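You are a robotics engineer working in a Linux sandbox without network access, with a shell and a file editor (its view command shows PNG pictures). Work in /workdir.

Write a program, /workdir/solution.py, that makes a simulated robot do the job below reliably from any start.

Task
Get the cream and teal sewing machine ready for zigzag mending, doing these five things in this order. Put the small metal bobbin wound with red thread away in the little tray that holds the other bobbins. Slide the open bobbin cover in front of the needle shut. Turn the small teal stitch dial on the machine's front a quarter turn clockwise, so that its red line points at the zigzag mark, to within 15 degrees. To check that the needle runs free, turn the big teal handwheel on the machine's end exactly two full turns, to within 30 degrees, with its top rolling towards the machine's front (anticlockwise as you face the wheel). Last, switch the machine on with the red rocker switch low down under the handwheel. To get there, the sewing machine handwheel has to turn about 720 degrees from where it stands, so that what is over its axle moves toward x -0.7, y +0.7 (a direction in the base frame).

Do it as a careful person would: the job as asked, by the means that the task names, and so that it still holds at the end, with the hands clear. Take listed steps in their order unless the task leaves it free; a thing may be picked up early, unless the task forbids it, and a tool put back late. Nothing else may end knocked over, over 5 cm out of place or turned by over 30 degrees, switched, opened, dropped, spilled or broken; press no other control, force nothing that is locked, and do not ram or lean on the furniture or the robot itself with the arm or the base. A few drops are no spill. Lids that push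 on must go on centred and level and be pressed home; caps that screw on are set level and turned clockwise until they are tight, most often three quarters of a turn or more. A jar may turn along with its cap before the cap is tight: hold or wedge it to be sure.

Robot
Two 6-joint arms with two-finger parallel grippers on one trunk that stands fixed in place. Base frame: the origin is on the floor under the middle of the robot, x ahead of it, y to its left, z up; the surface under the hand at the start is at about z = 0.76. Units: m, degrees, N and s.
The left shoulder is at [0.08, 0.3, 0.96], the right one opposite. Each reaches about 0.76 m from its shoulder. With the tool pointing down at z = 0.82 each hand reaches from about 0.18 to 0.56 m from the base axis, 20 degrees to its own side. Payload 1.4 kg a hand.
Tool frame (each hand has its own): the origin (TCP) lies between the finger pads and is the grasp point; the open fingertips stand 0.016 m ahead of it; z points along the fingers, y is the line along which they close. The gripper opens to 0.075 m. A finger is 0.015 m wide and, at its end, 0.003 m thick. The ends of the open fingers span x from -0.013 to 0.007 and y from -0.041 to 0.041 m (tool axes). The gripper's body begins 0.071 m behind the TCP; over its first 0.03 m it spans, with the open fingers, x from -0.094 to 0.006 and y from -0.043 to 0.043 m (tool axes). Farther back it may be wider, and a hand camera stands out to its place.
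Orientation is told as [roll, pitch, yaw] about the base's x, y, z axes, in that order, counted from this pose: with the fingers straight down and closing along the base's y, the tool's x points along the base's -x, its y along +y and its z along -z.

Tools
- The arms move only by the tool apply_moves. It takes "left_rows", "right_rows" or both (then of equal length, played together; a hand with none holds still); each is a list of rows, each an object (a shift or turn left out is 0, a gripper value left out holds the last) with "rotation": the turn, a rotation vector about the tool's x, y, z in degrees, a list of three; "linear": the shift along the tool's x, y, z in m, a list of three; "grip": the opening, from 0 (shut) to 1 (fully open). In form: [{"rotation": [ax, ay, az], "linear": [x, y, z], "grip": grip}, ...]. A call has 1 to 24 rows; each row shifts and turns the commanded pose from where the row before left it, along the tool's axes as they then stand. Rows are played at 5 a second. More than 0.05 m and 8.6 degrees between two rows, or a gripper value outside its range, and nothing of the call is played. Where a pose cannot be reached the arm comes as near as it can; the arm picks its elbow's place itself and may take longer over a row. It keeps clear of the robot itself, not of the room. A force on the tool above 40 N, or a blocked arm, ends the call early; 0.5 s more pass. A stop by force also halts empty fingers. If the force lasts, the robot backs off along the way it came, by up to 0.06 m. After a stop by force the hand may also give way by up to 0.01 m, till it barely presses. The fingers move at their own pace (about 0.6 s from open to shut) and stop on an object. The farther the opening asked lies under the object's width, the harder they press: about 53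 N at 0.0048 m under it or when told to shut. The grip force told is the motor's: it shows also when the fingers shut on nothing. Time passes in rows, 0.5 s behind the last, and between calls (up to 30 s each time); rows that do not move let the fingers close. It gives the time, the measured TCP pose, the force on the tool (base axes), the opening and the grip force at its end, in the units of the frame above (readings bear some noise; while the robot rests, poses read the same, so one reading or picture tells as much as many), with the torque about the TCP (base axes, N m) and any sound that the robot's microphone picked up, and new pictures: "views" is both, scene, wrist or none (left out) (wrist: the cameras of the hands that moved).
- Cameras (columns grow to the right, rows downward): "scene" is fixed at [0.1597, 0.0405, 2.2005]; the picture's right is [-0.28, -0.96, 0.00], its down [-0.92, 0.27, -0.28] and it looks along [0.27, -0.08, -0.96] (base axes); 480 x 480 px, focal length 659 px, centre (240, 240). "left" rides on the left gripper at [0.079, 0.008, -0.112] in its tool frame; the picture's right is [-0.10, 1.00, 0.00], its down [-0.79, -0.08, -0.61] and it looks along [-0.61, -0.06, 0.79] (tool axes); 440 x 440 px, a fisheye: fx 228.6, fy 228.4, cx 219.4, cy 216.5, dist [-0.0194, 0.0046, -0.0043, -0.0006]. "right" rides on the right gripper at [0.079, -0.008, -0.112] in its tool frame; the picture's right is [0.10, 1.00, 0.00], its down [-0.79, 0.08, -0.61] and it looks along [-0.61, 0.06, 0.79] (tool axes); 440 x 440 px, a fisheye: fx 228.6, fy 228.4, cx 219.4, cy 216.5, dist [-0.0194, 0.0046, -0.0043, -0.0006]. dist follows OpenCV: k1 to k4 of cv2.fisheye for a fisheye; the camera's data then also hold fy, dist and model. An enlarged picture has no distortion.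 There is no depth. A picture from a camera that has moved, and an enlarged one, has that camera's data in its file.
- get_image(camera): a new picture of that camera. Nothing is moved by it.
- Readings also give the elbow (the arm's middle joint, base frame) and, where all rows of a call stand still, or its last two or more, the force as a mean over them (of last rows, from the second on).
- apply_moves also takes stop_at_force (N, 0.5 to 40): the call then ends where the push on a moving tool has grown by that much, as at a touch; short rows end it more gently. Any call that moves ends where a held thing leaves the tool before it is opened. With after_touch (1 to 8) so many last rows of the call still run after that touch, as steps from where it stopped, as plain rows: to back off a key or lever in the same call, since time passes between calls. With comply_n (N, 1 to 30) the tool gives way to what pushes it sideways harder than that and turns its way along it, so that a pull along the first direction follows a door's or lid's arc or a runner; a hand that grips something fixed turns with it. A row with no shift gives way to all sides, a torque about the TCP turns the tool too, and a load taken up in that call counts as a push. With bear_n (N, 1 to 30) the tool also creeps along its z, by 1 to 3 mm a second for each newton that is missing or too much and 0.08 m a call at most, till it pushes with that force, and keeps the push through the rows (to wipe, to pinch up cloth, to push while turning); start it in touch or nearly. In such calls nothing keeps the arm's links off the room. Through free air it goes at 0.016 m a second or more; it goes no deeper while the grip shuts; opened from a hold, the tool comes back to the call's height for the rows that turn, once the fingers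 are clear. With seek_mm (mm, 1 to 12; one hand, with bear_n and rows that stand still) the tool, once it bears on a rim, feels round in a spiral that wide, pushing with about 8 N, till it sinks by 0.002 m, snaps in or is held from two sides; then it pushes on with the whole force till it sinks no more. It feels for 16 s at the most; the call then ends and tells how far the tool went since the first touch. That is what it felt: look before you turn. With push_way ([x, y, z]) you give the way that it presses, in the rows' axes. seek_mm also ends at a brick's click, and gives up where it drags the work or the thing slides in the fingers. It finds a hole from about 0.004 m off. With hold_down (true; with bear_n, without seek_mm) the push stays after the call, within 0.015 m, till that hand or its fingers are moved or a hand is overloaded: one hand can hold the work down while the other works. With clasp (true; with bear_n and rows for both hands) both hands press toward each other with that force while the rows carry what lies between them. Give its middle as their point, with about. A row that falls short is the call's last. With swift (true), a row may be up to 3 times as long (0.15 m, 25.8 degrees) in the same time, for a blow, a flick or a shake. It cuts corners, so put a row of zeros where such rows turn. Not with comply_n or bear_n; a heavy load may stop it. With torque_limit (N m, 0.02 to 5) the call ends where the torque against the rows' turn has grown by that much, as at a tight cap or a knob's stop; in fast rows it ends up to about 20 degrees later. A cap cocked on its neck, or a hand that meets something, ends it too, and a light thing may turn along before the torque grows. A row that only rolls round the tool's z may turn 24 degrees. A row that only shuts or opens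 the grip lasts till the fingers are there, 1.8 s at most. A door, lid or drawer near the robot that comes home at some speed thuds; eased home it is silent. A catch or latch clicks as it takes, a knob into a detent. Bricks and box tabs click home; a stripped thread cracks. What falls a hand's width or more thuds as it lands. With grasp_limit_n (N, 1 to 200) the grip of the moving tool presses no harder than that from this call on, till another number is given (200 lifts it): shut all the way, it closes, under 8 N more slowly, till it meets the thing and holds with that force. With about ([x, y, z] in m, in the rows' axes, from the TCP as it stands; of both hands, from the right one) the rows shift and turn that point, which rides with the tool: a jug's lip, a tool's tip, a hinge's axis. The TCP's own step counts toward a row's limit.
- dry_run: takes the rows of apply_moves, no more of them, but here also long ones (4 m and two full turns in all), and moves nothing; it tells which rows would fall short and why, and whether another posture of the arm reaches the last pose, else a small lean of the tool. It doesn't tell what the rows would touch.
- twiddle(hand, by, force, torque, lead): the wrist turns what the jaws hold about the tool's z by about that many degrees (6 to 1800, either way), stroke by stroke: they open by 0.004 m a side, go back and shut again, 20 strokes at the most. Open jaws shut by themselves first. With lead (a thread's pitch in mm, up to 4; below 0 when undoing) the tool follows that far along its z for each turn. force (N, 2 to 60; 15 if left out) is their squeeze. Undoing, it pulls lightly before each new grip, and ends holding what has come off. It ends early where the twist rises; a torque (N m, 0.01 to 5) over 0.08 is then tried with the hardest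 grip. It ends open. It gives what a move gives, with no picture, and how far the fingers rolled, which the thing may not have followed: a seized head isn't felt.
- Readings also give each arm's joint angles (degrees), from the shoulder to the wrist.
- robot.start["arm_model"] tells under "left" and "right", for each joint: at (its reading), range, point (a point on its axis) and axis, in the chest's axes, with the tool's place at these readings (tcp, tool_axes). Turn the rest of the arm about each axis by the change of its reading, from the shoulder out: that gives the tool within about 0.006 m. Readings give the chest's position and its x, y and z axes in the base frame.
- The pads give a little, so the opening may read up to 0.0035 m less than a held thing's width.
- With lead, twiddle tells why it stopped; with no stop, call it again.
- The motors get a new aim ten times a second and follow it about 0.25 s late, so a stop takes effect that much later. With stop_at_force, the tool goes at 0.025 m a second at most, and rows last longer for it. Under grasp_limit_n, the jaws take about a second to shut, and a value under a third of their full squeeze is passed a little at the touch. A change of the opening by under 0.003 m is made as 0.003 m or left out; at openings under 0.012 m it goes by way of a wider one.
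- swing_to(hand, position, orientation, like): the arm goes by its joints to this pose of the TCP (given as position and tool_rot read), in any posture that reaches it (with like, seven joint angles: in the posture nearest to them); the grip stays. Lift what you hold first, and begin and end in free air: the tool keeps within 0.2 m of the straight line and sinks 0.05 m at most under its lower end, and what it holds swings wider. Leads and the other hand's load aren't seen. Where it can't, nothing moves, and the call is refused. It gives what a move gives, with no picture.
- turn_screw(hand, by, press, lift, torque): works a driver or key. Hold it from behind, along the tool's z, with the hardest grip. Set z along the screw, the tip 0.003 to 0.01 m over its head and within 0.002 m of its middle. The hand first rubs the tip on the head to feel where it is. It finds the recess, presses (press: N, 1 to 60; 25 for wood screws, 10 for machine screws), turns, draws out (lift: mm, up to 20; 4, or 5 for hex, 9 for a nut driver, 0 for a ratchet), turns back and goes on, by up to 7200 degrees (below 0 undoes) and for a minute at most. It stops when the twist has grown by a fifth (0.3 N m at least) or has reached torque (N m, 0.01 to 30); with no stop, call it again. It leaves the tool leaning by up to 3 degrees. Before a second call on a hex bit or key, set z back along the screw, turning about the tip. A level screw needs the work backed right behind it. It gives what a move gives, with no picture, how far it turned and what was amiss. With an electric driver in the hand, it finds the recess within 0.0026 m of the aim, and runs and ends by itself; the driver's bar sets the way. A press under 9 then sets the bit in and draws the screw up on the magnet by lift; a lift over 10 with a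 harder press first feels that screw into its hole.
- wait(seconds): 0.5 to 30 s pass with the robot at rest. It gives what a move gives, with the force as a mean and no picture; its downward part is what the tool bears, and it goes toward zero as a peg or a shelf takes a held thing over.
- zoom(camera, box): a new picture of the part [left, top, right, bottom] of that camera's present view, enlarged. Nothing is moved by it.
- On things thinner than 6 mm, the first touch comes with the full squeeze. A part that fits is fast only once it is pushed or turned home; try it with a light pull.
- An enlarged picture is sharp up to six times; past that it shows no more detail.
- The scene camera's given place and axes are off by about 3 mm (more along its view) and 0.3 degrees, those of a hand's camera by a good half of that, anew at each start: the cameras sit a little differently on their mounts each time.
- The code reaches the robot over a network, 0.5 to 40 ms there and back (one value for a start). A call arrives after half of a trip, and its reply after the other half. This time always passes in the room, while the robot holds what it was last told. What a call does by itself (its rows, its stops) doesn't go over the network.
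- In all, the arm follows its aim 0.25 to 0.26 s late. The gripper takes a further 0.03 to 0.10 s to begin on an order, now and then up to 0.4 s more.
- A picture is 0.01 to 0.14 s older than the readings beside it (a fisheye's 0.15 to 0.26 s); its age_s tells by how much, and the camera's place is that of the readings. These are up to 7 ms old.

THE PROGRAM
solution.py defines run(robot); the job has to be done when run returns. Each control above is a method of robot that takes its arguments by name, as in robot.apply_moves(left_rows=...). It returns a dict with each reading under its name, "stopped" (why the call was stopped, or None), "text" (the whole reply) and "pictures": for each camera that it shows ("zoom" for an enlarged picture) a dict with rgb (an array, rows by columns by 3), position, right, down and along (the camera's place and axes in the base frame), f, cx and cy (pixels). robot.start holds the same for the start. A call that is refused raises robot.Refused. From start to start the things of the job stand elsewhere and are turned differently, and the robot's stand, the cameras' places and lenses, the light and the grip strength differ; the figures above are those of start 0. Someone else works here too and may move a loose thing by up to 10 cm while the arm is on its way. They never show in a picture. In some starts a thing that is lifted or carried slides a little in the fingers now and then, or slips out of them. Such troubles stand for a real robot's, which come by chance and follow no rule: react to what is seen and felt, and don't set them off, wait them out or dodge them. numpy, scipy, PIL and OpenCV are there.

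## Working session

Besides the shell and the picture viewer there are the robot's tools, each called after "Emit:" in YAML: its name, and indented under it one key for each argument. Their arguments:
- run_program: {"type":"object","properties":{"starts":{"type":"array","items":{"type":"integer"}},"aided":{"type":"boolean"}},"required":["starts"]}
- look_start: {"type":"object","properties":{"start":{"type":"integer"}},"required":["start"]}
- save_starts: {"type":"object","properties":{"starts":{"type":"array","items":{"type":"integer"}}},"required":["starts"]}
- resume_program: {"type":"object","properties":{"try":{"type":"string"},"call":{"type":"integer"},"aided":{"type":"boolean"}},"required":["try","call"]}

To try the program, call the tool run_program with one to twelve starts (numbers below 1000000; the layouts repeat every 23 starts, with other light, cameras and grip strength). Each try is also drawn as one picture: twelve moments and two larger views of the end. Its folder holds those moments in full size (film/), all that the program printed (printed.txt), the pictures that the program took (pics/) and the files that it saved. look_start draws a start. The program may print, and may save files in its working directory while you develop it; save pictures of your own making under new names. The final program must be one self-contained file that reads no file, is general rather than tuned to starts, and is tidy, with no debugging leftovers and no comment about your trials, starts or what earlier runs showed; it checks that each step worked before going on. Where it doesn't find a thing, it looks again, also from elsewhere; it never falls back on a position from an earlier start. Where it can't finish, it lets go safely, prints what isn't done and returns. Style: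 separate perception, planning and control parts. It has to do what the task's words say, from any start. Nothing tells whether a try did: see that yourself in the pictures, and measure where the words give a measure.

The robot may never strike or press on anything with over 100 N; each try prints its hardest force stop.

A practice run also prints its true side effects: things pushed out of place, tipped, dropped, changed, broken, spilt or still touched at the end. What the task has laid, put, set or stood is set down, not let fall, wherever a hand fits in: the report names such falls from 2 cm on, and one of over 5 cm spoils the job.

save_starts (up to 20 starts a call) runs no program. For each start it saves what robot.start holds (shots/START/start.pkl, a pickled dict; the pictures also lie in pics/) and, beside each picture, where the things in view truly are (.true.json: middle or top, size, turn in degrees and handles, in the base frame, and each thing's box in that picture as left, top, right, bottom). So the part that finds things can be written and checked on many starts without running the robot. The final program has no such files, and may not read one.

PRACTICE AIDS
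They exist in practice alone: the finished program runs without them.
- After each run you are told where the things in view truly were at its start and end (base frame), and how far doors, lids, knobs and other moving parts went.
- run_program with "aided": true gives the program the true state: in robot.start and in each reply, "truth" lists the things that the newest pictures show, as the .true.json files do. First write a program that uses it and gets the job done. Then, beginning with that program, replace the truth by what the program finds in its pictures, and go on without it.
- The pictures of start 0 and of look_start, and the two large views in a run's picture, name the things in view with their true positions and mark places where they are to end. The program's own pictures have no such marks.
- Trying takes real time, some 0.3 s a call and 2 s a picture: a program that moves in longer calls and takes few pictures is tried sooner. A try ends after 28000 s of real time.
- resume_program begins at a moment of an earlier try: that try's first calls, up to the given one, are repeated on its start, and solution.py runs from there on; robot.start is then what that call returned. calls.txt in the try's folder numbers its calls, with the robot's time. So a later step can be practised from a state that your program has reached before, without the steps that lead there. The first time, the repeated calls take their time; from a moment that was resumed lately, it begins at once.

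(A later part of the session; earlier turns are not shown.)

View /workdir/view/a.png

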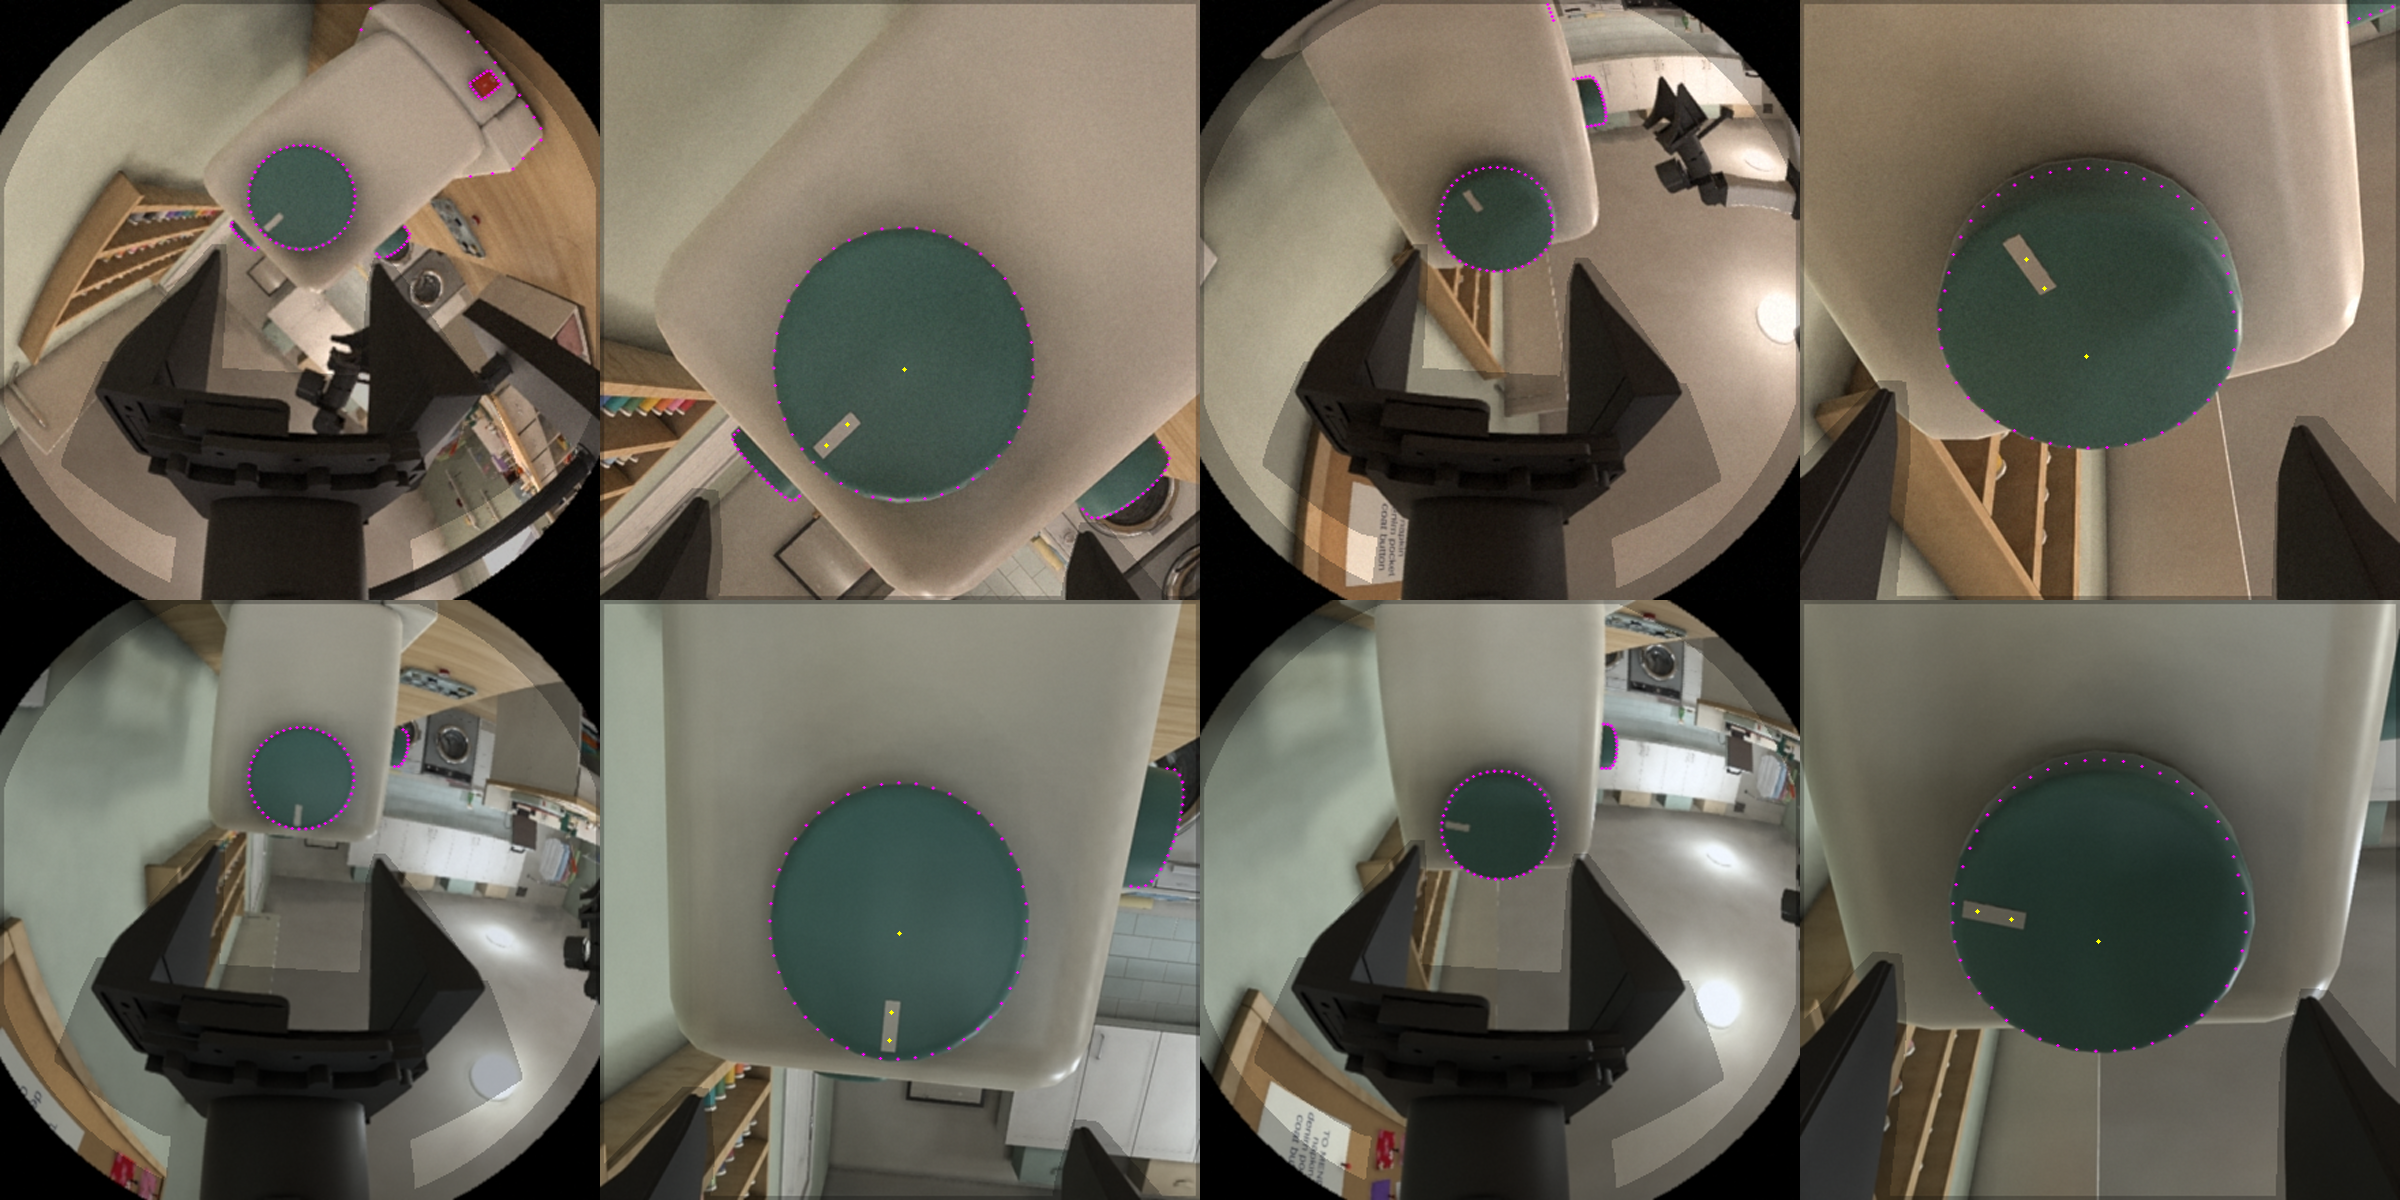

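```bash
cd /workdir && ls && wc -l src/*.py && cat src/a_geometry.py src/b_models.py
```

```text
dev
pics
runs
shots
solution.py
src
start0
view
  112 src/a_geometry.py
  153 src/b_models.py
  435 src/c_perception.py
  274 src/d_planning.py
  248 src/e_control.py
  361 src/f_job.py
 1583 total
"""Gets the sewing machine ready for zigzag mending.

Parts: geometry and models, perception, planning, control, and the job itself.
Units are metres and degrees. The machine frame lies on the floor under the root of
the handwheel: x points from the machine's front to its back, y to the needle end.
"""
import contextlib
import copy
import itertools
import math
from dataclasses import dataclass, field, replace

import cv2
import numpy as np
from scipy.spatial.transform import Rotation

# --------------------------------------------------------------------------------------
# Geometry
# --------------------------------------------------------------------------------------

X, Y, Z = np.eye(3)


def vec(*values):
    return np.array(values, float)


def norm(v):
    return float(np.linalg.norm(v))


def unit(v):
    return np.asarray(v, float) / norm(v)


def rot(rotvec):
    """The matrix of a rotation vector."""
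    return cv2.Rodrigues(np.radians(np.asarray(rotvec, float)))[0]


def rotvec(matrix):
    return Rotation.from_matrix(matrix).as_rotvec(degrees=True)


def wrap(angle, period=360.0):
    return (angle + period / 2) % period - period / 2


class Pose:
    """A place and an orientation; `a @ b` chains two, `a(points)` maps points."""

    def __init__(self, p=(0, 0, 0), R=None):
        self.p = np.asarray(p, float)
        self.R = np.eye(3) if R is None else R

    def __matmul__(self, other):
        return Pose(self.R @ other.p + self.p, self.R @ other.R)

    def __call__(self, points):
        return np.asarray(points, float) @ self.R.T + self.p

    @property
    def inverse(self):
        return Pose(-self.R.T @ self.p, self.R.T)

    @property
    def yaw(self):
        return math.degrees(math.atan2(self.R[1, 0], self.R[0, 0]))

    def shifted(self, shift):
        return Pose(self.p + shift, self.R)

    def nudged(self, twist):
        """Shifted by twist[:3] and turned about its own origin by twist[3:], in outer axes."""
        return Pose(self.p + twist[:3], rot(twist[3:]) @ self.R)

    def twist_to(self, other):
        return np.r_[other.p - self.p, rotvec(other.R @ self.R.T)]

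    def turned_about(self, point, turn):
        R = rot(turn)
        return Pose(point + R @ (self.p - point), R @ self.R)


def flat_pose(x, y, yaw):
    return Pose((x, y, 0), rot(Z * yaw))


def rounded_box(low, high, radius=0.0):
    """Points whose convex hull is a box with rounded edges."""
    low, high = np.asarray(low, float) + radius, np.asarray(high, float) - radius
    octant = [unit(d) for d in itertools.product(range(3), repeat=3) if max(d) == 2]
    points = []
    for upper in itertools.product((False, True), repeat=3):
        corner, signs = np.where(upper, high, low), np.where(upper, 1, -1)
        points += [corner + radius * signs * d for d in octant] if radius else [corner]
    return np.array(points)


def turned_shape(centre, axis, profile, sides=32):
    """Points on a body of revolution; the profile lists (distance along the axis, radius)."""
    u = X if abs(axis[0]) < 0.5 else Y
    angles = np.arange(sides)[:, None] * 2 * np.pi / sides
    ring = np.cos(angles) * u + np.sin(angles) * np.cross(axis, u)
    return np.vstack([np.asarray(centre) + along * axis + r * ring for along, r in profile])


def box_distance(points, low, high):
    """Signed distance of points from a box, negative inside."""
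    out = np.maximum(np.asarray(low) - points, points - np.asarray(high))
    return np.linalg.norm(np.maximum(out, 0), axis=-1) + np.minimum(out.max(axis=-1), 0)

# --------------------------------------------------------------------------------------
# Models of the things of the job
# --------------------------------------------------------------------------------------

DESK = 0.76


def tint(rgb):
    """Green against red: teal is well above 0, cream near 0, wood below, red far below."""
    return (rgb[..., 1] - rgb[..., 0]) / (rgb[..., 1] + rgb[..., 0] + 10)


def darkness(rgb):
    return -np.log(np.maximum(rgb.max(axis=-1), 0) + 8)


def blueness(rgb):
    """Blue against red: cream is a little below 0, wood well below."""
    return (rgb[..., 2] - rgb[..., 0]) / (rgb[..., 2] + rgb[..., 0] + 10)


@dataclass(eq=False)
class Part:
    """A convex shape whose outline, within `zone`, shows as a step of `contrast` in a cue."""
    name: str
    points: np.ndarray
    contrast: float
    inside: tuple = (-np.inf, np.inf)
    landmark: bool = False
    cue: object = tint
    zone: tuple = ((-np.inf,) * 3, (np.inf,) * 3)


@dataclass(eq=False)
class Thing:
    """A rigid body; `slack` is how unsure its pose is along and about x, y and z."""
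    parts: list
    pose: Pose = field(default_factory=Pose)
    slack: tuple = (0,) * 6
    blockers: tuple = ()


@dataclass(eq=False)
class Knob:
    """A round teal control that is to be turned about `axis`; its face bears a radial mark."""
    name: str
    face: np.ndarray
    inward: np.ndarray
    axis: np.ndarray
    height: float
    width: float
    mark_radii: tuple


TEAL, RED = (0.06, 1.0), (-1.0, -0.25)

WHEEL = Knob("wheel", vec(0, -0.022, 1.0), Y, -Y, 0.022, 0.071, (0.021, 0.029))
DIAL = Knob("dial", vec(-0.0897, 0.057, 0.96), X, X, 0.019, 0.037, (0.008, 0.014))
SWITCH_TOP = vec(-0.0203, -0.0088, 0.8145)
DISPLAY = vec(-0.0712, 0.032, 0.8742), vec(-0.0711, 0.082, 0.8962)
TAB_SHUT = vec(-0.1105, 0.34, 0.834)
COVER_TRAVEL = 0.042
TRAY_HALF = vec(0.075, 0.045)
TRAY_INNER_HALF = vec(0.070, 0.040)
TRAY_FLOOR, TRAY_RIM = DESK + 0.004, DESK + 0.012
BOBBIN_RADIUS, BOBBIN_HEIGHT = 0.0106, 0.0115

MACHINE_BOXES = {
    "bed": ((-0.096, 0.0, DESK), (0.095, 0.42, 0.84)),
    "pillar": ((-0.071, 0.0, 0.83), (0.071, 0.116, 1.052)),
    "arm": ((-0.056, 0.1, 0.97), (0.059, 0.305, 1.052)),
    "head": ((-0.061, 0.296, 0.91), (0.059, 0.39, 1.052)),
    "top": ((-0.068, 0.098, 1.0), (0.036, 0.33, 1.072)),
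    "wheel": ((-0.033, -0.022, 0.967), (0.033, 0.0, 1.033)),
    "dial": ((-0.09, 0.039, 0.942), (-0.07, 0.075, 0.978)),
    "cover": ((-0.152, 0.318, 0.828), (-0.09, 0.362, 0.842)),
}


def make_machine():
    wheel = turned_shape((0, 0, 1.0), Y, [(-0.0012, 0.0354), (-0.0186, 0.0354), (-0.0222, 0.0318)])
    dial = turned_shape((0, 0.057, 0.96), X,
                        [(-0.0705, 0.0186), (-0.0883, 0.0186), (-0.0896, 0.0173)])
    ring = turned_shape((0.014, 0.1193, 0), Z, [(1.0503, 0.0202), (1.0705, 0.0202)])
    button = turned_shape((0, 0.338, 0.95), X, [(-0.056, 0.0085), (-0.0615, 0.0085)])
    head = rounded_box((-0.0563, 0.2956, 0.9106), (0.059, 0.3815, 1.0519), 0.0199)
    slider = rounded_box((-0.0677, 0.2263, 1.0036), (-0.055, 0.2377, 1.0184), 0.0015)
    plate = rounded_box((-0.047, 0.2997, 0.8393), (0.042, 0.3803, 0.8394))
    bed = rounded_box((-0.0957, 0.0, 0.7667), (0.094, 0.42, 0.8405), 0.0072)
    rocker = Pose((-0.0205, -0.004, 0.8054), rot(7 * X))(
        rounded_box((-0.0085, -0.0036, -0.0156), (0.0085, 0.0, 0.0156), 0.0015))
    rocker = np.vstack([rocker, rocker * (1, 0, 1) + (0, -0.001, 0.0005)])
    parts = [Part("wheel", wheel, 0.17, TEAL, True), Part("dial", dial, 0.17, TEAL, True),
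             Part("head", head, 0.17, TEAL, True), Part("ring", ring, 0.17, TEAL),
             Part("slider", slider, 0.17), Part("button", button, -0.25),
             Part("display", rounded_box(*DISPLAY), 0.06), Part("plate", plate, 0.2, cue=darkness),
             Part("bed", bed, 0.15, (-0.2, 0.1), cue=blueness),
             Part("switch", rocker, -0.4, RED, True)]
    insets = {"bed": 0.008, "pillar": 0.004, "arm": 0.004, "head": 0.018}
    return Thing(parts, blockers=tuple((np.add(MACHINE_BOXES[name][0], inset),
                                        np.subtract(MACHINE_BOXES[name][1], inset))
                                       for name, inset in insets.items()))


def make_cover(opening, slack):
    tab = rounded_box(TAB_SHUT + (0, -0.015, -0.006), TAB_SHUT + (0.013, 0.015, 0.006), 0.002)
    return Thing([Part("tab", tab, 0.17, TEAL, True)], Pose(-X * opening), (slack, 0, 0, 0, 0, 0))


def make_tray(pose, slack):
    corner, points = 0.0081, []
    for z, inset in ((TRAY_RIM, 0.0019), (TRAY_RIM - 0.0019, 0), (DESK + 0.0005, 0.0016)):
        for signs in itertools.product((-1, 1), repeat=2):
            for a in np.linspace(0, np.pi / 2, 5):
                edge = TRAY_HALF + 0.0002 - corner + (corner - inset) * vec(np.cos(a), np.sin(a))
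                points.append([*(edge * signs), z])
    return Thing([Part("tray", np.array(points), 0.14, (-0.07, 0.2), True)], pose,
                 (slack, slack, 0, 0, 0, 500 * slack))


def make_bobbin(pose):
    """The red bobbin; its pose is that of its middle, with z along its axle."""
    top = BOBBIN_HEIGHT / 2

    def disc(*profile):
        return turned_shape((0, 0, 0), Z, profile, 16)

    return Thing([Part("flange", disc((top, BOBBIN_RADIUS)), 0.1, (-0.22, 0.1)),
                  Part("thread", disc((0.0007 - top, 0.0098), (top - 0.001, 0.0098)), -0.3, RED),
                  Part("hole", disc((top, 0.003)), -0.25)], pose)


def make_fingers(gap):
    """The ends of both fingers, in tool axes."""
    profile = [(0.0041, 0.016, 0.0025), (0.0067, 0.0134, 0.0025), (-0.0058, 0.016, 0.0025),
               (0.0044, -0.014, 0.0094), (-0.031, -0.014, 0.0094)]
    shapes = [np.array([(x, side * (gap / 2 + y), z) for x, z, thickness in profile
                        for y in (0.0003, thickness)]) for side in (-1, 1)]
    zone = ((-0.02, -0.1, -0.004), (0.1, 0.1, 0.1))
    return Thing([Part("finger", shape, 0.5, cue=darkness, zone=zone) for shape in shapes])


def hand_hulls(gap):
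    """Convex shapes that together cover the hand, in tool axes."""
    profile = [(-0.009, 0.0165, 0.004), (0.007, 0.0165, 0.004),
               (0.007, -0.06, 0.022), (-0.08, -0.06, 0.022)]
    fingers = [np.array([(x, side * (gap / 2 + y), z) for x, z, thickness in profile
                         for y in (0, thickness)]) for side in (-1, 1)]
    half = max(0.043, gap / 2 + 0.024)
    return fingers + [rounded_box((-0.094, -half, -0.095), (0.008, half, -0.06)),
                      rounded_box((-0.075, -0.032, -0.2), (-0.012, 0.032, -0.09))]
```

```bash
cd /workdir && cat src/c_perception.py
```

```text
# --------------------------------------------------------------------------------------
# Perception
# --------------------------------------------------------------------------------------

class Picture:
    """A picture with its lens. `mount` is the camera's pose on whatever carries it."""

    def __init__(self, data, carrier=None, grain=1.0):
        self.grain = grain
        self.rgb = np.asarray(data["rgb"], np.float32)
        self.size = self.rgb.shape[0]
        axes = np.array([data["right"], data["down"], data["along"]]).T
        pose = Pose(data["position"], Rotation.from_matrix(axes).as_matrix())
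        self.mount = pose if carrier is None else carrier.inverse @ pose
        self.focal = vec(data["f"], data.get("fy", data["f"]))
        self.centre = vec(data["cx"], data["cy"])
        self.dist = data["dist"] if data.get("model") == "fisheye" else None
        self.free = np.zeros((self.size, self.size), np.uint8)
        self.free[3:-3, 3:-3] = 1
        if self.dist is not None:
            rows, columns = np.indices(self.free.shape)
            self.free[np.hypot(columns - self.centre[0], rows - self.centre[1])
                      > 1.01 * self.focal[0]] = 0

    def _bend(self, angle):
        return angle * (1 + sum(k * angle ** (2 * i + 2) for i, k in enumerate(self.dist)))

    def project(self, points):
        """Pixels of points given in the camera's axes."""
        if self.dist is None:
            return self.centre + self.focal * points[..., :2] / np.maximum(points[..., 2:], 1e-3)
        radius = np.linalg.norm(points[..., :2], axis=-1, keepdims=True) + 1e-12
        angle = np.minimum(np.arctan2(radius, points[..., 2:]), 1.5)
        return self.centre + self.focal * points[..., :2] / radius * self._bend(angle)

    def ray(self, pixel):
        plane = (pixel - self.centre) / self.focal
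        if self.dist is None:
            return unit([*plane, 1])
        angles = np.linspace(0, 1.4, 200)
        angle = np.interp(norm(plane), self._bend(angles), angles)
        return vec(*(plane / (norm(plane) + 1e-12) * math.sin(angle)), math.cos(angle))

    def sample(self, pixels, image=None):
        grid = (np.clip(pixels, -9, self.size + 9) - 0.5).astype(np.float32)
        return cv2.remap(self.rgb if image is None else image, grid[..., 0], grid[..., 1],
                         cv2.INTER_LINEAR, borderMode=cv2.BORDER_REPLICATE)

    def shows(self, pixels):
        index = np.clip(pixels, 0, self.size - 1).astype(int)
        return self.free[index[..., 1], index[..., 0]] > 0

    def hide_hand(self, gap):
        """Marks the pixels that the camera's own hand covers."""
        covered = np.zeros_like(self.free)
        share = np.linspace(0, 1, 6)[:, None, None, None]
        for hull in hand_hulls(gap):
            points = (hull[:, None] * share + hull[None] * (1 - share)).reshape(-1, 3)
            points = self.mount.inverse(points)
            pixels = np.clip(self.project(points[points[:, 2] > 0.005]), -3000, 3000)
            cv2.fillConvexPoly(covered, cv2.convexHull(pixels.astype(np.int32)), 1)
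        self.free[cv2.dilate(covered, np.ones((5, 5), np.uint8)) > 0] = 0

    def colours_at(self, carrier, points):
        """Colours of a 2-D array of points, and which of them are in view."""
        pixels = self.project((carrier @ self.mount).inverse(points))
        return self.sample(pixels), self.shows(pixels)

    def box_round(self, carrier, point, half):
        """A square of the picture round a point, for enlarging."""
        pixel = self.project((carrier @ self.mount).inverse(point))
        left, top = (np.clip(pixel, half, self.size - half) - half).astype(int).tolist()
        return [left, top, left + 2 * half, top + 2 * half]


def level_grid(low, high, z, step):
    """Points on a level plane, indexed by x and y."""
    x, y = np.meshgrid(*(np.arange(a, b, step) for a, b in zip(low, high)), indexing="ij")
    return np.dstack([x, y, np.full_like(x, z)])


def outline(points, picture, spacing, most=48):
    """Samples on the outline of a convex shape: their places, pixels and outward normals."""
    towards = unit(points.mean(axis=0))
    depth = points @ towards
    if depth.min() < 0.01 or towards[2] < 0.2:
        return None
    across = unit(np.cross(towards, Y if abs(towards[1]) < 0.9 else X))
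    plane = np.c_[points @ across, points @ np.cross(towards, across)] / depth[:, None]
    start = points[cv2.convexHull((plane * 1000).astype(np.float32), returnPoints=False)[:, 0]]
    side = np.roll(start, -1, axis=0) - start
    corners = picture.project(start)
    lengths = np.linalg.norm(np.roll(corners, -1, axis=0) - corners, axis=1)
    run = np.r_[0, np.cumsum(lengths)]
    count = int(min(most, run[-1] / spacing))
    if count < 6:
        return None
    at = (np.arange(count) + 0.5) * run[-1] / count
    k = np.searchsorted(run, at) - 1
    places = start[k] + side[k] * ((at - run[k]) / lengths[k])[:, None]
    pixels = picture.project(places)
    tangents = picture.project(places + 0.01 * side[k]) - pixels
    normals = tangents[:, ::-1] * (1, -1) / (np.linalg.norm(tangents, axis=1)[:, None] + 1e-12)
    return places, pixels, normals * np.sign(np.sum((pixels - corners.mean(axis=0)) * normals))


def blocked(points, eye, boxes):
    """Which points a box hides from the eye."""
    hidden = np.zeros(len(points), bool)
    way = eye - points
    way[np.abs(way) < 1e-9] = 1e-9
    for low, high in boxes:
        a, b = (low - points) / way, (high - points) / way
        enter, leave = np.minimum(a, b).max(axis=1), np.maximum(a, b).min(axis=1)
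        hidden |= np.maximum(enter, 0) < np.minimum(leave, 1)
    return hidden


def edge_strength(part, inner, outer):
    """How well cue values on both sides of an edge match the part, about 0 to 1."""
    return (inner - outer) / part.contrast * ((inner > part.inside[0]) & (inner < part.inside[1]))


def find_edges(picture, part, pixels, normals, reach):
    """Offsets along the normals to the part's edge, and where one was found."""
    step, blur, width = picture.grain / 2, 2, 6
    half = int(reach / step) + width + 1
    offsets = np.arange(-half, half + 1) * step
    lines = pixels[:, None] + normals[:, None] * offsets[:, None]
    beside = (normals[:, ::-1] * (1, -1))[:, None]
    colours = sum(picture.sample(lines + beside * k) for k in (-1, 0, 1)) / 3
    sums = np.c_[np.zeros(len(pixels)), np.cumsum(part.cue(colours), axis=1)]
    k = np.arange(width, 2 * half - width + 1)
    strength = edge_strength(part, (sums[:, k - blur + 1] - sums[:, k - width]) / (width - blur + 1),
                             (sums[:, k + width + 1] - sums[:, k + blur]) / (width - blur + 1))
    merit = np.minimum(strength, 1) + 0.15 * np.clip(strength, 0, 3)
    best = np.argmax(merit - 0.3 * (offsets[k] / reach) ** 2, axis=1)
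    rows = np.arange(len(pixels))
    window = colours[rows[:, None], k[best][:, None] + np.arange(-width, width + 1)]
    inner, outer = window[:, :2].mean(axis=1), window[:, -2:].mean(axis=1)
    span = (inner - outer)[:, None]
    share = np.sum((window - outer[:, None]) * span, axis=-1) / (np.sum(span ** 2, axis=-1) + 1e-6)
    fine = (np.clip(share, 0, 1).sum(axis=1) - width - 0.5) * step
    return offsets[k[best]] + fine, strength[rows, best] > 0.45


@dataclass
class Match:
    """Outline points of a part, in its thing's frame, and where a picture shows them."""
    picture: Picture
    thing: Thing
    part: Part
    points: np.ndarray
    pixels: np.ndarray
    normals: np.ndarray
    weights: np.ndarray
    sought: int = 0


class Fit:
    """Moves a camera's carrier and some things, within their slack, until outlines match."""

    def __init__(self, pictures, carrier, things, spacing=3.0):
        self.pictures, self.carrier, self.things, self.spacing = pictures, carrier, things, spacing
        self.bodies = [carrier] + things
        slack = np.concatenate([body.slack for body in self.bodies]).astype(float)
        self.spread = np.diag(slack)[:, slack > 0]
        self.state = np.zeros(self.spread.shape[1])
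        self.covariance = np.eye(len(self.state))
        self.matches = []

    def poses(self, state=None):
        twists = (self.spread @ (self.state if state is None else state)).reshape(-1, 6)
        return {body: body.pose.nudged(twist) if twist.any() else body.pose
                for body, twist in zip(self.bodies, twists)}

    def pose(self, body):
        return self.poses()[body]

    def _outlines(self, picture):
        poses = self.poses()
        camera = poses[self.carrier] @ picture.mount
        for thing in self.things:
            to_camera = camera.inverse @ poses[thing]
            for part in thing.parts:
                found = outline(to_camera(part.points), picture, self.spacing)
                if found is None:
                    continue
                places, pixels, normals = found
                points = to_camera.inverse(places)
                seen = picture.shows(pixels) & (box_distance(points, *part.zone) < 0)
                for other in self.things:
                    if other.blockers:
                        eye = poses[other].inverse @ camera
                        seen &= ~blocked(eye(places), eye.p, other.blockers)
                if seen.sum() >= 5:
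                    blur = picture.focal[0] * 0.0003 / np.linalg.norm(places[seen], axis=1)
                    yield Match(picture, thing, part, points[seen], pixels[seen],
                                normals[seen], 1 / np.hypot(0.3, blur), int(seen.sum()))

    def _landmarks(self, reach):
        """Matches that slide whole landmark outlines over the first picture."""
        picture, groups = self.pictures[0], []
        cue = cv2.GaussianBlur(tint(picture.rgb), (0, 0), 0.8)
        shifts = np.mgrid[-reach:reach + 1, -reach:reach + 1].reshape(2, -1).T
        for m in self._outlines(picture):
            if not m.part.landmark:
                continue
            moved = m.pixels + shifts[:, None]
            strength = edge_strength(m.part, picture.sample(moved - 2.5 * m.normals, cue),
                                     picture.sample(moved + 2.5 * m.normals, cue))
            score = np.clip(strength, -1, 1).mean(axis=1)
            best = np.argmax(score - 0.05 * np.sum(shifts ** 2, axis=1) / reach ** 2)
            if score[best] > 0.3:
                count = len(m.pixels)
                groups.append([replace(m, pixels=moved[best], normals=np.tile(axis, (count, 1)),
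                                       weights=np.full(count, 0.5 / math.sqrt(count)))
                               for axis in np.eye(2)])
        return groups

    def _measure(self, reach):
        self.matches = []
        for picture in self.pictures:
            scale = picture.focal[0] / self.pictures[0].focal[0]
            for m in self._outlines(picture):
                offset, found = find_edges(picture, m.part, m.pixels, m.normals, reach * scale)
                pixels = m.pixels + m.normals * offset[:, None]
                self.matches.append(replace(
                    m, points=m.points[found], pixels=pixels[found], normals=m.normals[found],
                    weights=m.weights[found] / max(1.0, reach / 2)))

    def _misses(self, state):
        poses, misses = self.poses(state), [np.zeros(0)]
        for m in self.matches:
            to_camera = (poses[self.carrier] @ m.picture.mount).inverse @ poses[m.thing]
            gap = m.picture.project(to_camera(m.points)) - m.pixels
            misses.append(np.sum(gap * m.normals, axis=1) * m.weights)
        return misses

    def _solve(self):
        identity = np.eye(len(self.state))
        for tolerance in (6.0, 3.0, 1.5)[:3 * len(identity)]:
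            miss = np.concatenate(self._misses(self.state))
            slope = np.array([np.concatenate(self._misses(self.state + 1e-3 * e)) - miss
                              for e in identity]) / 1e-3
            trust = 1 / (1 + (miss / tolerance) ** 2)
            self.covariance = np.linalg.inv((slope * trust) @ slope.T + identity)
            self.state = self.state - self.covariance @ (slope @ (trust * miss) + self.state)

    def refine(self, reaches=(5, 3, 2)):
        for reach in reaches:
            self._measure(reach)
            self._solve()
        return self

    def search(self, reach):
        """Fits from afar, led by no landmark, by each and by all, and keeps the best outcome."""
        first, outcomes, leads = self.state, [], self._landmarks(reach)
        for lead in [[], *leads, sum(leads, [])]:
            self.state, self.matches = first, lead
            self._solve()
            self.matches = sum(self._landmarks(8), lead)
            self._solve()
            self.refine((5, 3))
            outcomes.append((self.merit(), self.state))
        self.state = max(outcomes, key=lambda outcome: outcome[0])[1]
        return self.refine((3, 2))

    def merit(self):
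        miss = np.concatenate(self._misses(self.state))
        return float(np.sum(np.exp(-miss ** 2 / 4)) - 0.5 * self.state @ self.state)

    def support(self, *names):
        """How many outline points of the named parts, or of all, match, and what share that is."""
        counts = [(np.sum(np.abs(miss) < 2.5), m.sought)
                  for m, miss in zip(self.matches, self._misses(self.state)[1:])
                  if m.part.name in names or not names]
        matched, sought = np.sum([(0, 0)] + counts, axis=0)
        return int(matched), matched / max(sought, 1)

    def sees(self, *names, count=12, share=0.45):
        matched, matched_share = self.support(*names)
        return matched >= count and matched_share >= share


def mount_error(picture, gap):
    """How the hand camera truly sits against its data, from where it sees the fingertips."""
    view = copy.copy(picture)
    view.mount = Pose()
    camera = Thing([], picture.mount, (0.0015,) * 3 + (0.15,) * 3)
    fit = Fit([view], camera, [make_fingers(gap)], spacing=1.5).refine((7, 5, 3, 2))
    return fit.pose(camera) @ picture.mount.inverse if fit.sees("finger", share=0.7) else Pose()


def guess_machine(picture):
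    """The machine's rough pose in the base frame, from the teal head and ring on its top."""
    step = 0.006
    grid = level_grid((0.0, -0.9), (1.3, 0.9), 1.055, step)
    colours, seen = picture.colours_at(Pose(), grid)
    teal = ((tint(colours) > 0.1) & seen).astype(np.float32)
    cream = ((np.abs(tint(colours) + 0.04) < 0.07) & (colours.min(axis=-1) > 70) & seen)
    layers = [cv2.GaussianBlur(layer.astype(np.float32), (0, 0), 1.0) for layer in (teal, cream)]
    probes = [(0, x, y, 1) for x in (-0.035, 0.035) for y in (0.32, 0.355)]
    probes += [(0, 0.0147, 0.119, 4)]
    probes += [(1, x, y, 0.5) for x in (-0.03, 0.03) for y in (0.04, 0.07, 0.17, 0.23, 0.285)]
    best = (-1.0, None)
    for yaw in range(-180, 180, 3):
        score = 0
        for layer, x, y, weight in probes:
            dx, dy, _ = rot(Z * yaw) @ (x, y - 0.2, 0) / step
            score += weight * cv2.warpAffine(layers[layer], np.float32([[1, 0, -dy], [0, 1, -dx]]),
                                             teal.shape[::-1])
        peak = np.unravel_index(np.argmax(score), score.shape)
        if score[peak] > best[0]:
            best = (score[peak], flat_pose(*grid[peak][:2], yaw) @ Pose(-0.2 * Y))
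    return best[1]


def locate_machine(pictures, guess):
    """The machine's pose in the base frame, or None if the pictures don't bear it out."""
    machine = replace(make_machine(), pose=guess, slack=(0.02, 0.02, 0, 0, 0, 4))
    fit = Fit(pictures, Thing([], slack=(0, 0, 0.004, 0, 0, 0)), [machine]).search(10)
    good = fit.sees("head", "ring", count=20) and fit.sees("wheel", "dial", "slider", count=20)
    return fit.pose(machine) if good else None


def guess_trays(picture, carrier):
    """Likely poses of the tray on the desk in front of the machine, the best first."""
    step = 0.003
    grid = level_grid((-0.6, -0.35), (-0.04, 0.85), TRAY_RIM - 0.003, step)
    colours, seen = picture.colours_at(carrier, grid)
    bluish = np.clip((tint(colours) + 0.07) / 0.07, 0, 1) * (colours.min(axis=-1) > 45)
    bluish = np.where(seen, bluish * (tint(colours) < 0.18), 0.3).astype(np.float32)
    patch = level_grid((-0.105, -0.105), (0.106, 0.106), 0, step)
    guesses = []
    for yaw in range(-90, 90, 6):
        beyond = np.max(np.abs(patch @ rot(Z * yaw))[..., :2] - TRAY_HALF, axis=-1)
        inner, outer = (beyond < 0) & (beyond > -0.012), (beyond > 0.003) & (beyond < 0.015)
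        kernel = (inner / inner.sum() + (beyond < 0) / np.sum(beyond < 0)) / 2 - outer / outer.sum()
        score = cv2.filter2D(bluish, -1, kernel.astype(np.float32))
        peak = np.unravel_index(np.argmax(score), score.shape)
        guesses.append((score[peak], flat_pose(*grid[peak][:2], yaw)))
    distinct = []
    for score, pose in sorted(guesses, key=lambda guess: -guess[0]):
        if score > 0.3 and all(norm(pose.p - other.p) > 0.04 for other in distinct):
            distinct.append(pose)
    return distinct[:3]


def locate_tray(pictures, carrier):
    """The tray's pose, or None."""
    for guess in guess_trays(pictures[0], carrier):
        tray = make_tray(guess, 0.01)
        fit = Fit(pictures, Thing([], carrier, (0, 0, 0.006, 0, 0, 0)), [tray]).refine((6, 4, 3, 2))
        if fit.sees("tray", count=24, share=0.6):
            return fit.pose(tray)
    return None


def free_spot(picture, carrier, tray):
    """The place in the tray's frame that is farthest from any edge in it, and how far."""
    step = 0.0005
    grid = level_grid(-TRAY_INNER_HALF, TRAY_INNER_HALF, TRAY_FLOOR + BOBBIN_HEIGHT / 2, step)
    colours, seen = picture.colours_at(carrier, tray(grid))
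    image = cv2.GaussianBlur(np.log(colours + 10), (0, 0), 1.5)
    slope = np.hypot(*np.gradient(image, axis=(0, 1))).max(axis=-1)
    plain = np.pad(seen & (slope < 0.025), 1).astype(np.uint8)
    room = cv2.distanceTransform(plain, cv2.DIST_L2, 5)[1:-1, 1:-1] * step
    return grid[room > room.max() - 0.001].mean(axis=0) * (1, 1, 0), float(room.max())


def red_spots(picture, carrier, height):
    """Places, at a height, of red patches no larger than the bobbin, with their areas."""
    camera = carrier @ picture.mount
    red = (tint(cv2.GaussianBlur(picture.rgb, (0, 0), 0.7)) < -0.33) & (picture.free > 0)
    count, _, stats, middles = cv2.connectedComponentsWithStats(red.astype(np.uint8))
    for k in range(1, count):
        ray = camera.R @ picture.ray(middles[k] + 0.5)
        if ray[2] > -0.15:
            continue
        distance = (height - camera.p[2]) / ray[2]
        scale = distance / picture.focal[0]
        if stats[k, 4] * scale ** 2 > 6e-6 and max(stats[k, 2:4]) * scale < 0.034:
            yield camera.p + distance * ray, stats[k, 4] * scale ** 2


def locate_bobbin(pictures, carrier, near, within):
    """The foot of the red bobbin, if it stands upright within a distance of a place."""
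    rise = Z * BOBBIN_HEIGHT / 2
    eye, near, best = (carrier @ pictures[0].mount).p, near + rise, (0.0, None)
    for spot, _ in itertools.chain(*(red_spots(view, carrier, near[2]) for view in pictures)):
        away = (spot - eye) * (1, 1, 0)
        as_side = spot + unit(away) * 0.8 * BOBBIN_RADIUS
        as_hole = spot - away * BOBBIN_HEIGHT / 2 / (eye[2] - near[2])
        for guess in (as_side, as_hole) if norm(spot - near) < within else ():
            bobbin = replace(make_bobbin(Pose(guess)), slack=(0.004, 0.004, 0.0015, 0, 0, 0))
            fit = Fit(pictures, Thing([], carrier), [bobbin], spacing=2.0).refine((4, 3, 2))
            if fit.sees("flange", "thread", "hole", count=20, share=0.3) and fit.merit() > best[0]:
                best = (fit.merit(), fit.pose(bobbin).p - rise)
    return best[1]


def locate_toppled_bobbin(picture, carrier, near, within):
    """The desk under a red patch as large as the thread of a bobbin on its side, or None."""
    spots = [spot for spot, area in red_spots(picture, carrier, DESK + 1.3 * BOBBIN_RADIUS)
             if 6e-5 < area < 3e-4 and norm(spot - near) < within]
    return vec(*min(spots, key=lambda spot: norm(spot - near))[:2], DESK) if spots else None


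def display_lit(picture, carrier):
    """Whether the display shows a figure, or None if it is hidden."""
    y, z = np.meshgrid(*np.linspace(DISPLAY[0] + 0.002, DISPLAY[1] - 0.002, 60).T[1:])
    colours, seen = picture.colours_at(carrier, np.dstack([np.full_like(y, DISPLAY[0][0]), y, z]))
    brightness = colours.mean(axis=-1)
    print('display', np.percentile(brightness, [1, 3, 10, 50]), seen.mean())
    return bool(np.percentile(brightness, 2) < 0.65 * np.median(brightness)) if seen.all() else None


def mark_angle(picture, carrier, knob):
    """How far a knob's mark is turned from the top, or None if it is hidden."""
    angles = np.arange(360)
    spokes = np.array([rot(knob.axis * angle) @ Z for angle in angles])
    points = knob.face + np.linspace(*knob.mark_radii, 6)[:, None, None] * spokes
    colours, seen = picture.colours_at(carrier, points)
    cue = tint(colours)
    teal = np.median(cue[seen]) if seen.mean() > 0.4 else 0
    if teal < TEAL[0]:
        return None
    pale = np.median(np.where(seen & (colours.max(axis=-1) > 60), 1 - cue / teal, 0), axis=0)
    peak = np.argmax(pale)
    offsets = wrap(angles - peak)
    marked = pale > 0.5 * pale[peak]
    if pale[peak] < 0.45 or np.any(marked & (np.abs(offsets) > 30)):
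        return None
    return float(wrap(peak + np.average(offsets[marked], weights=pale[marked])))
```

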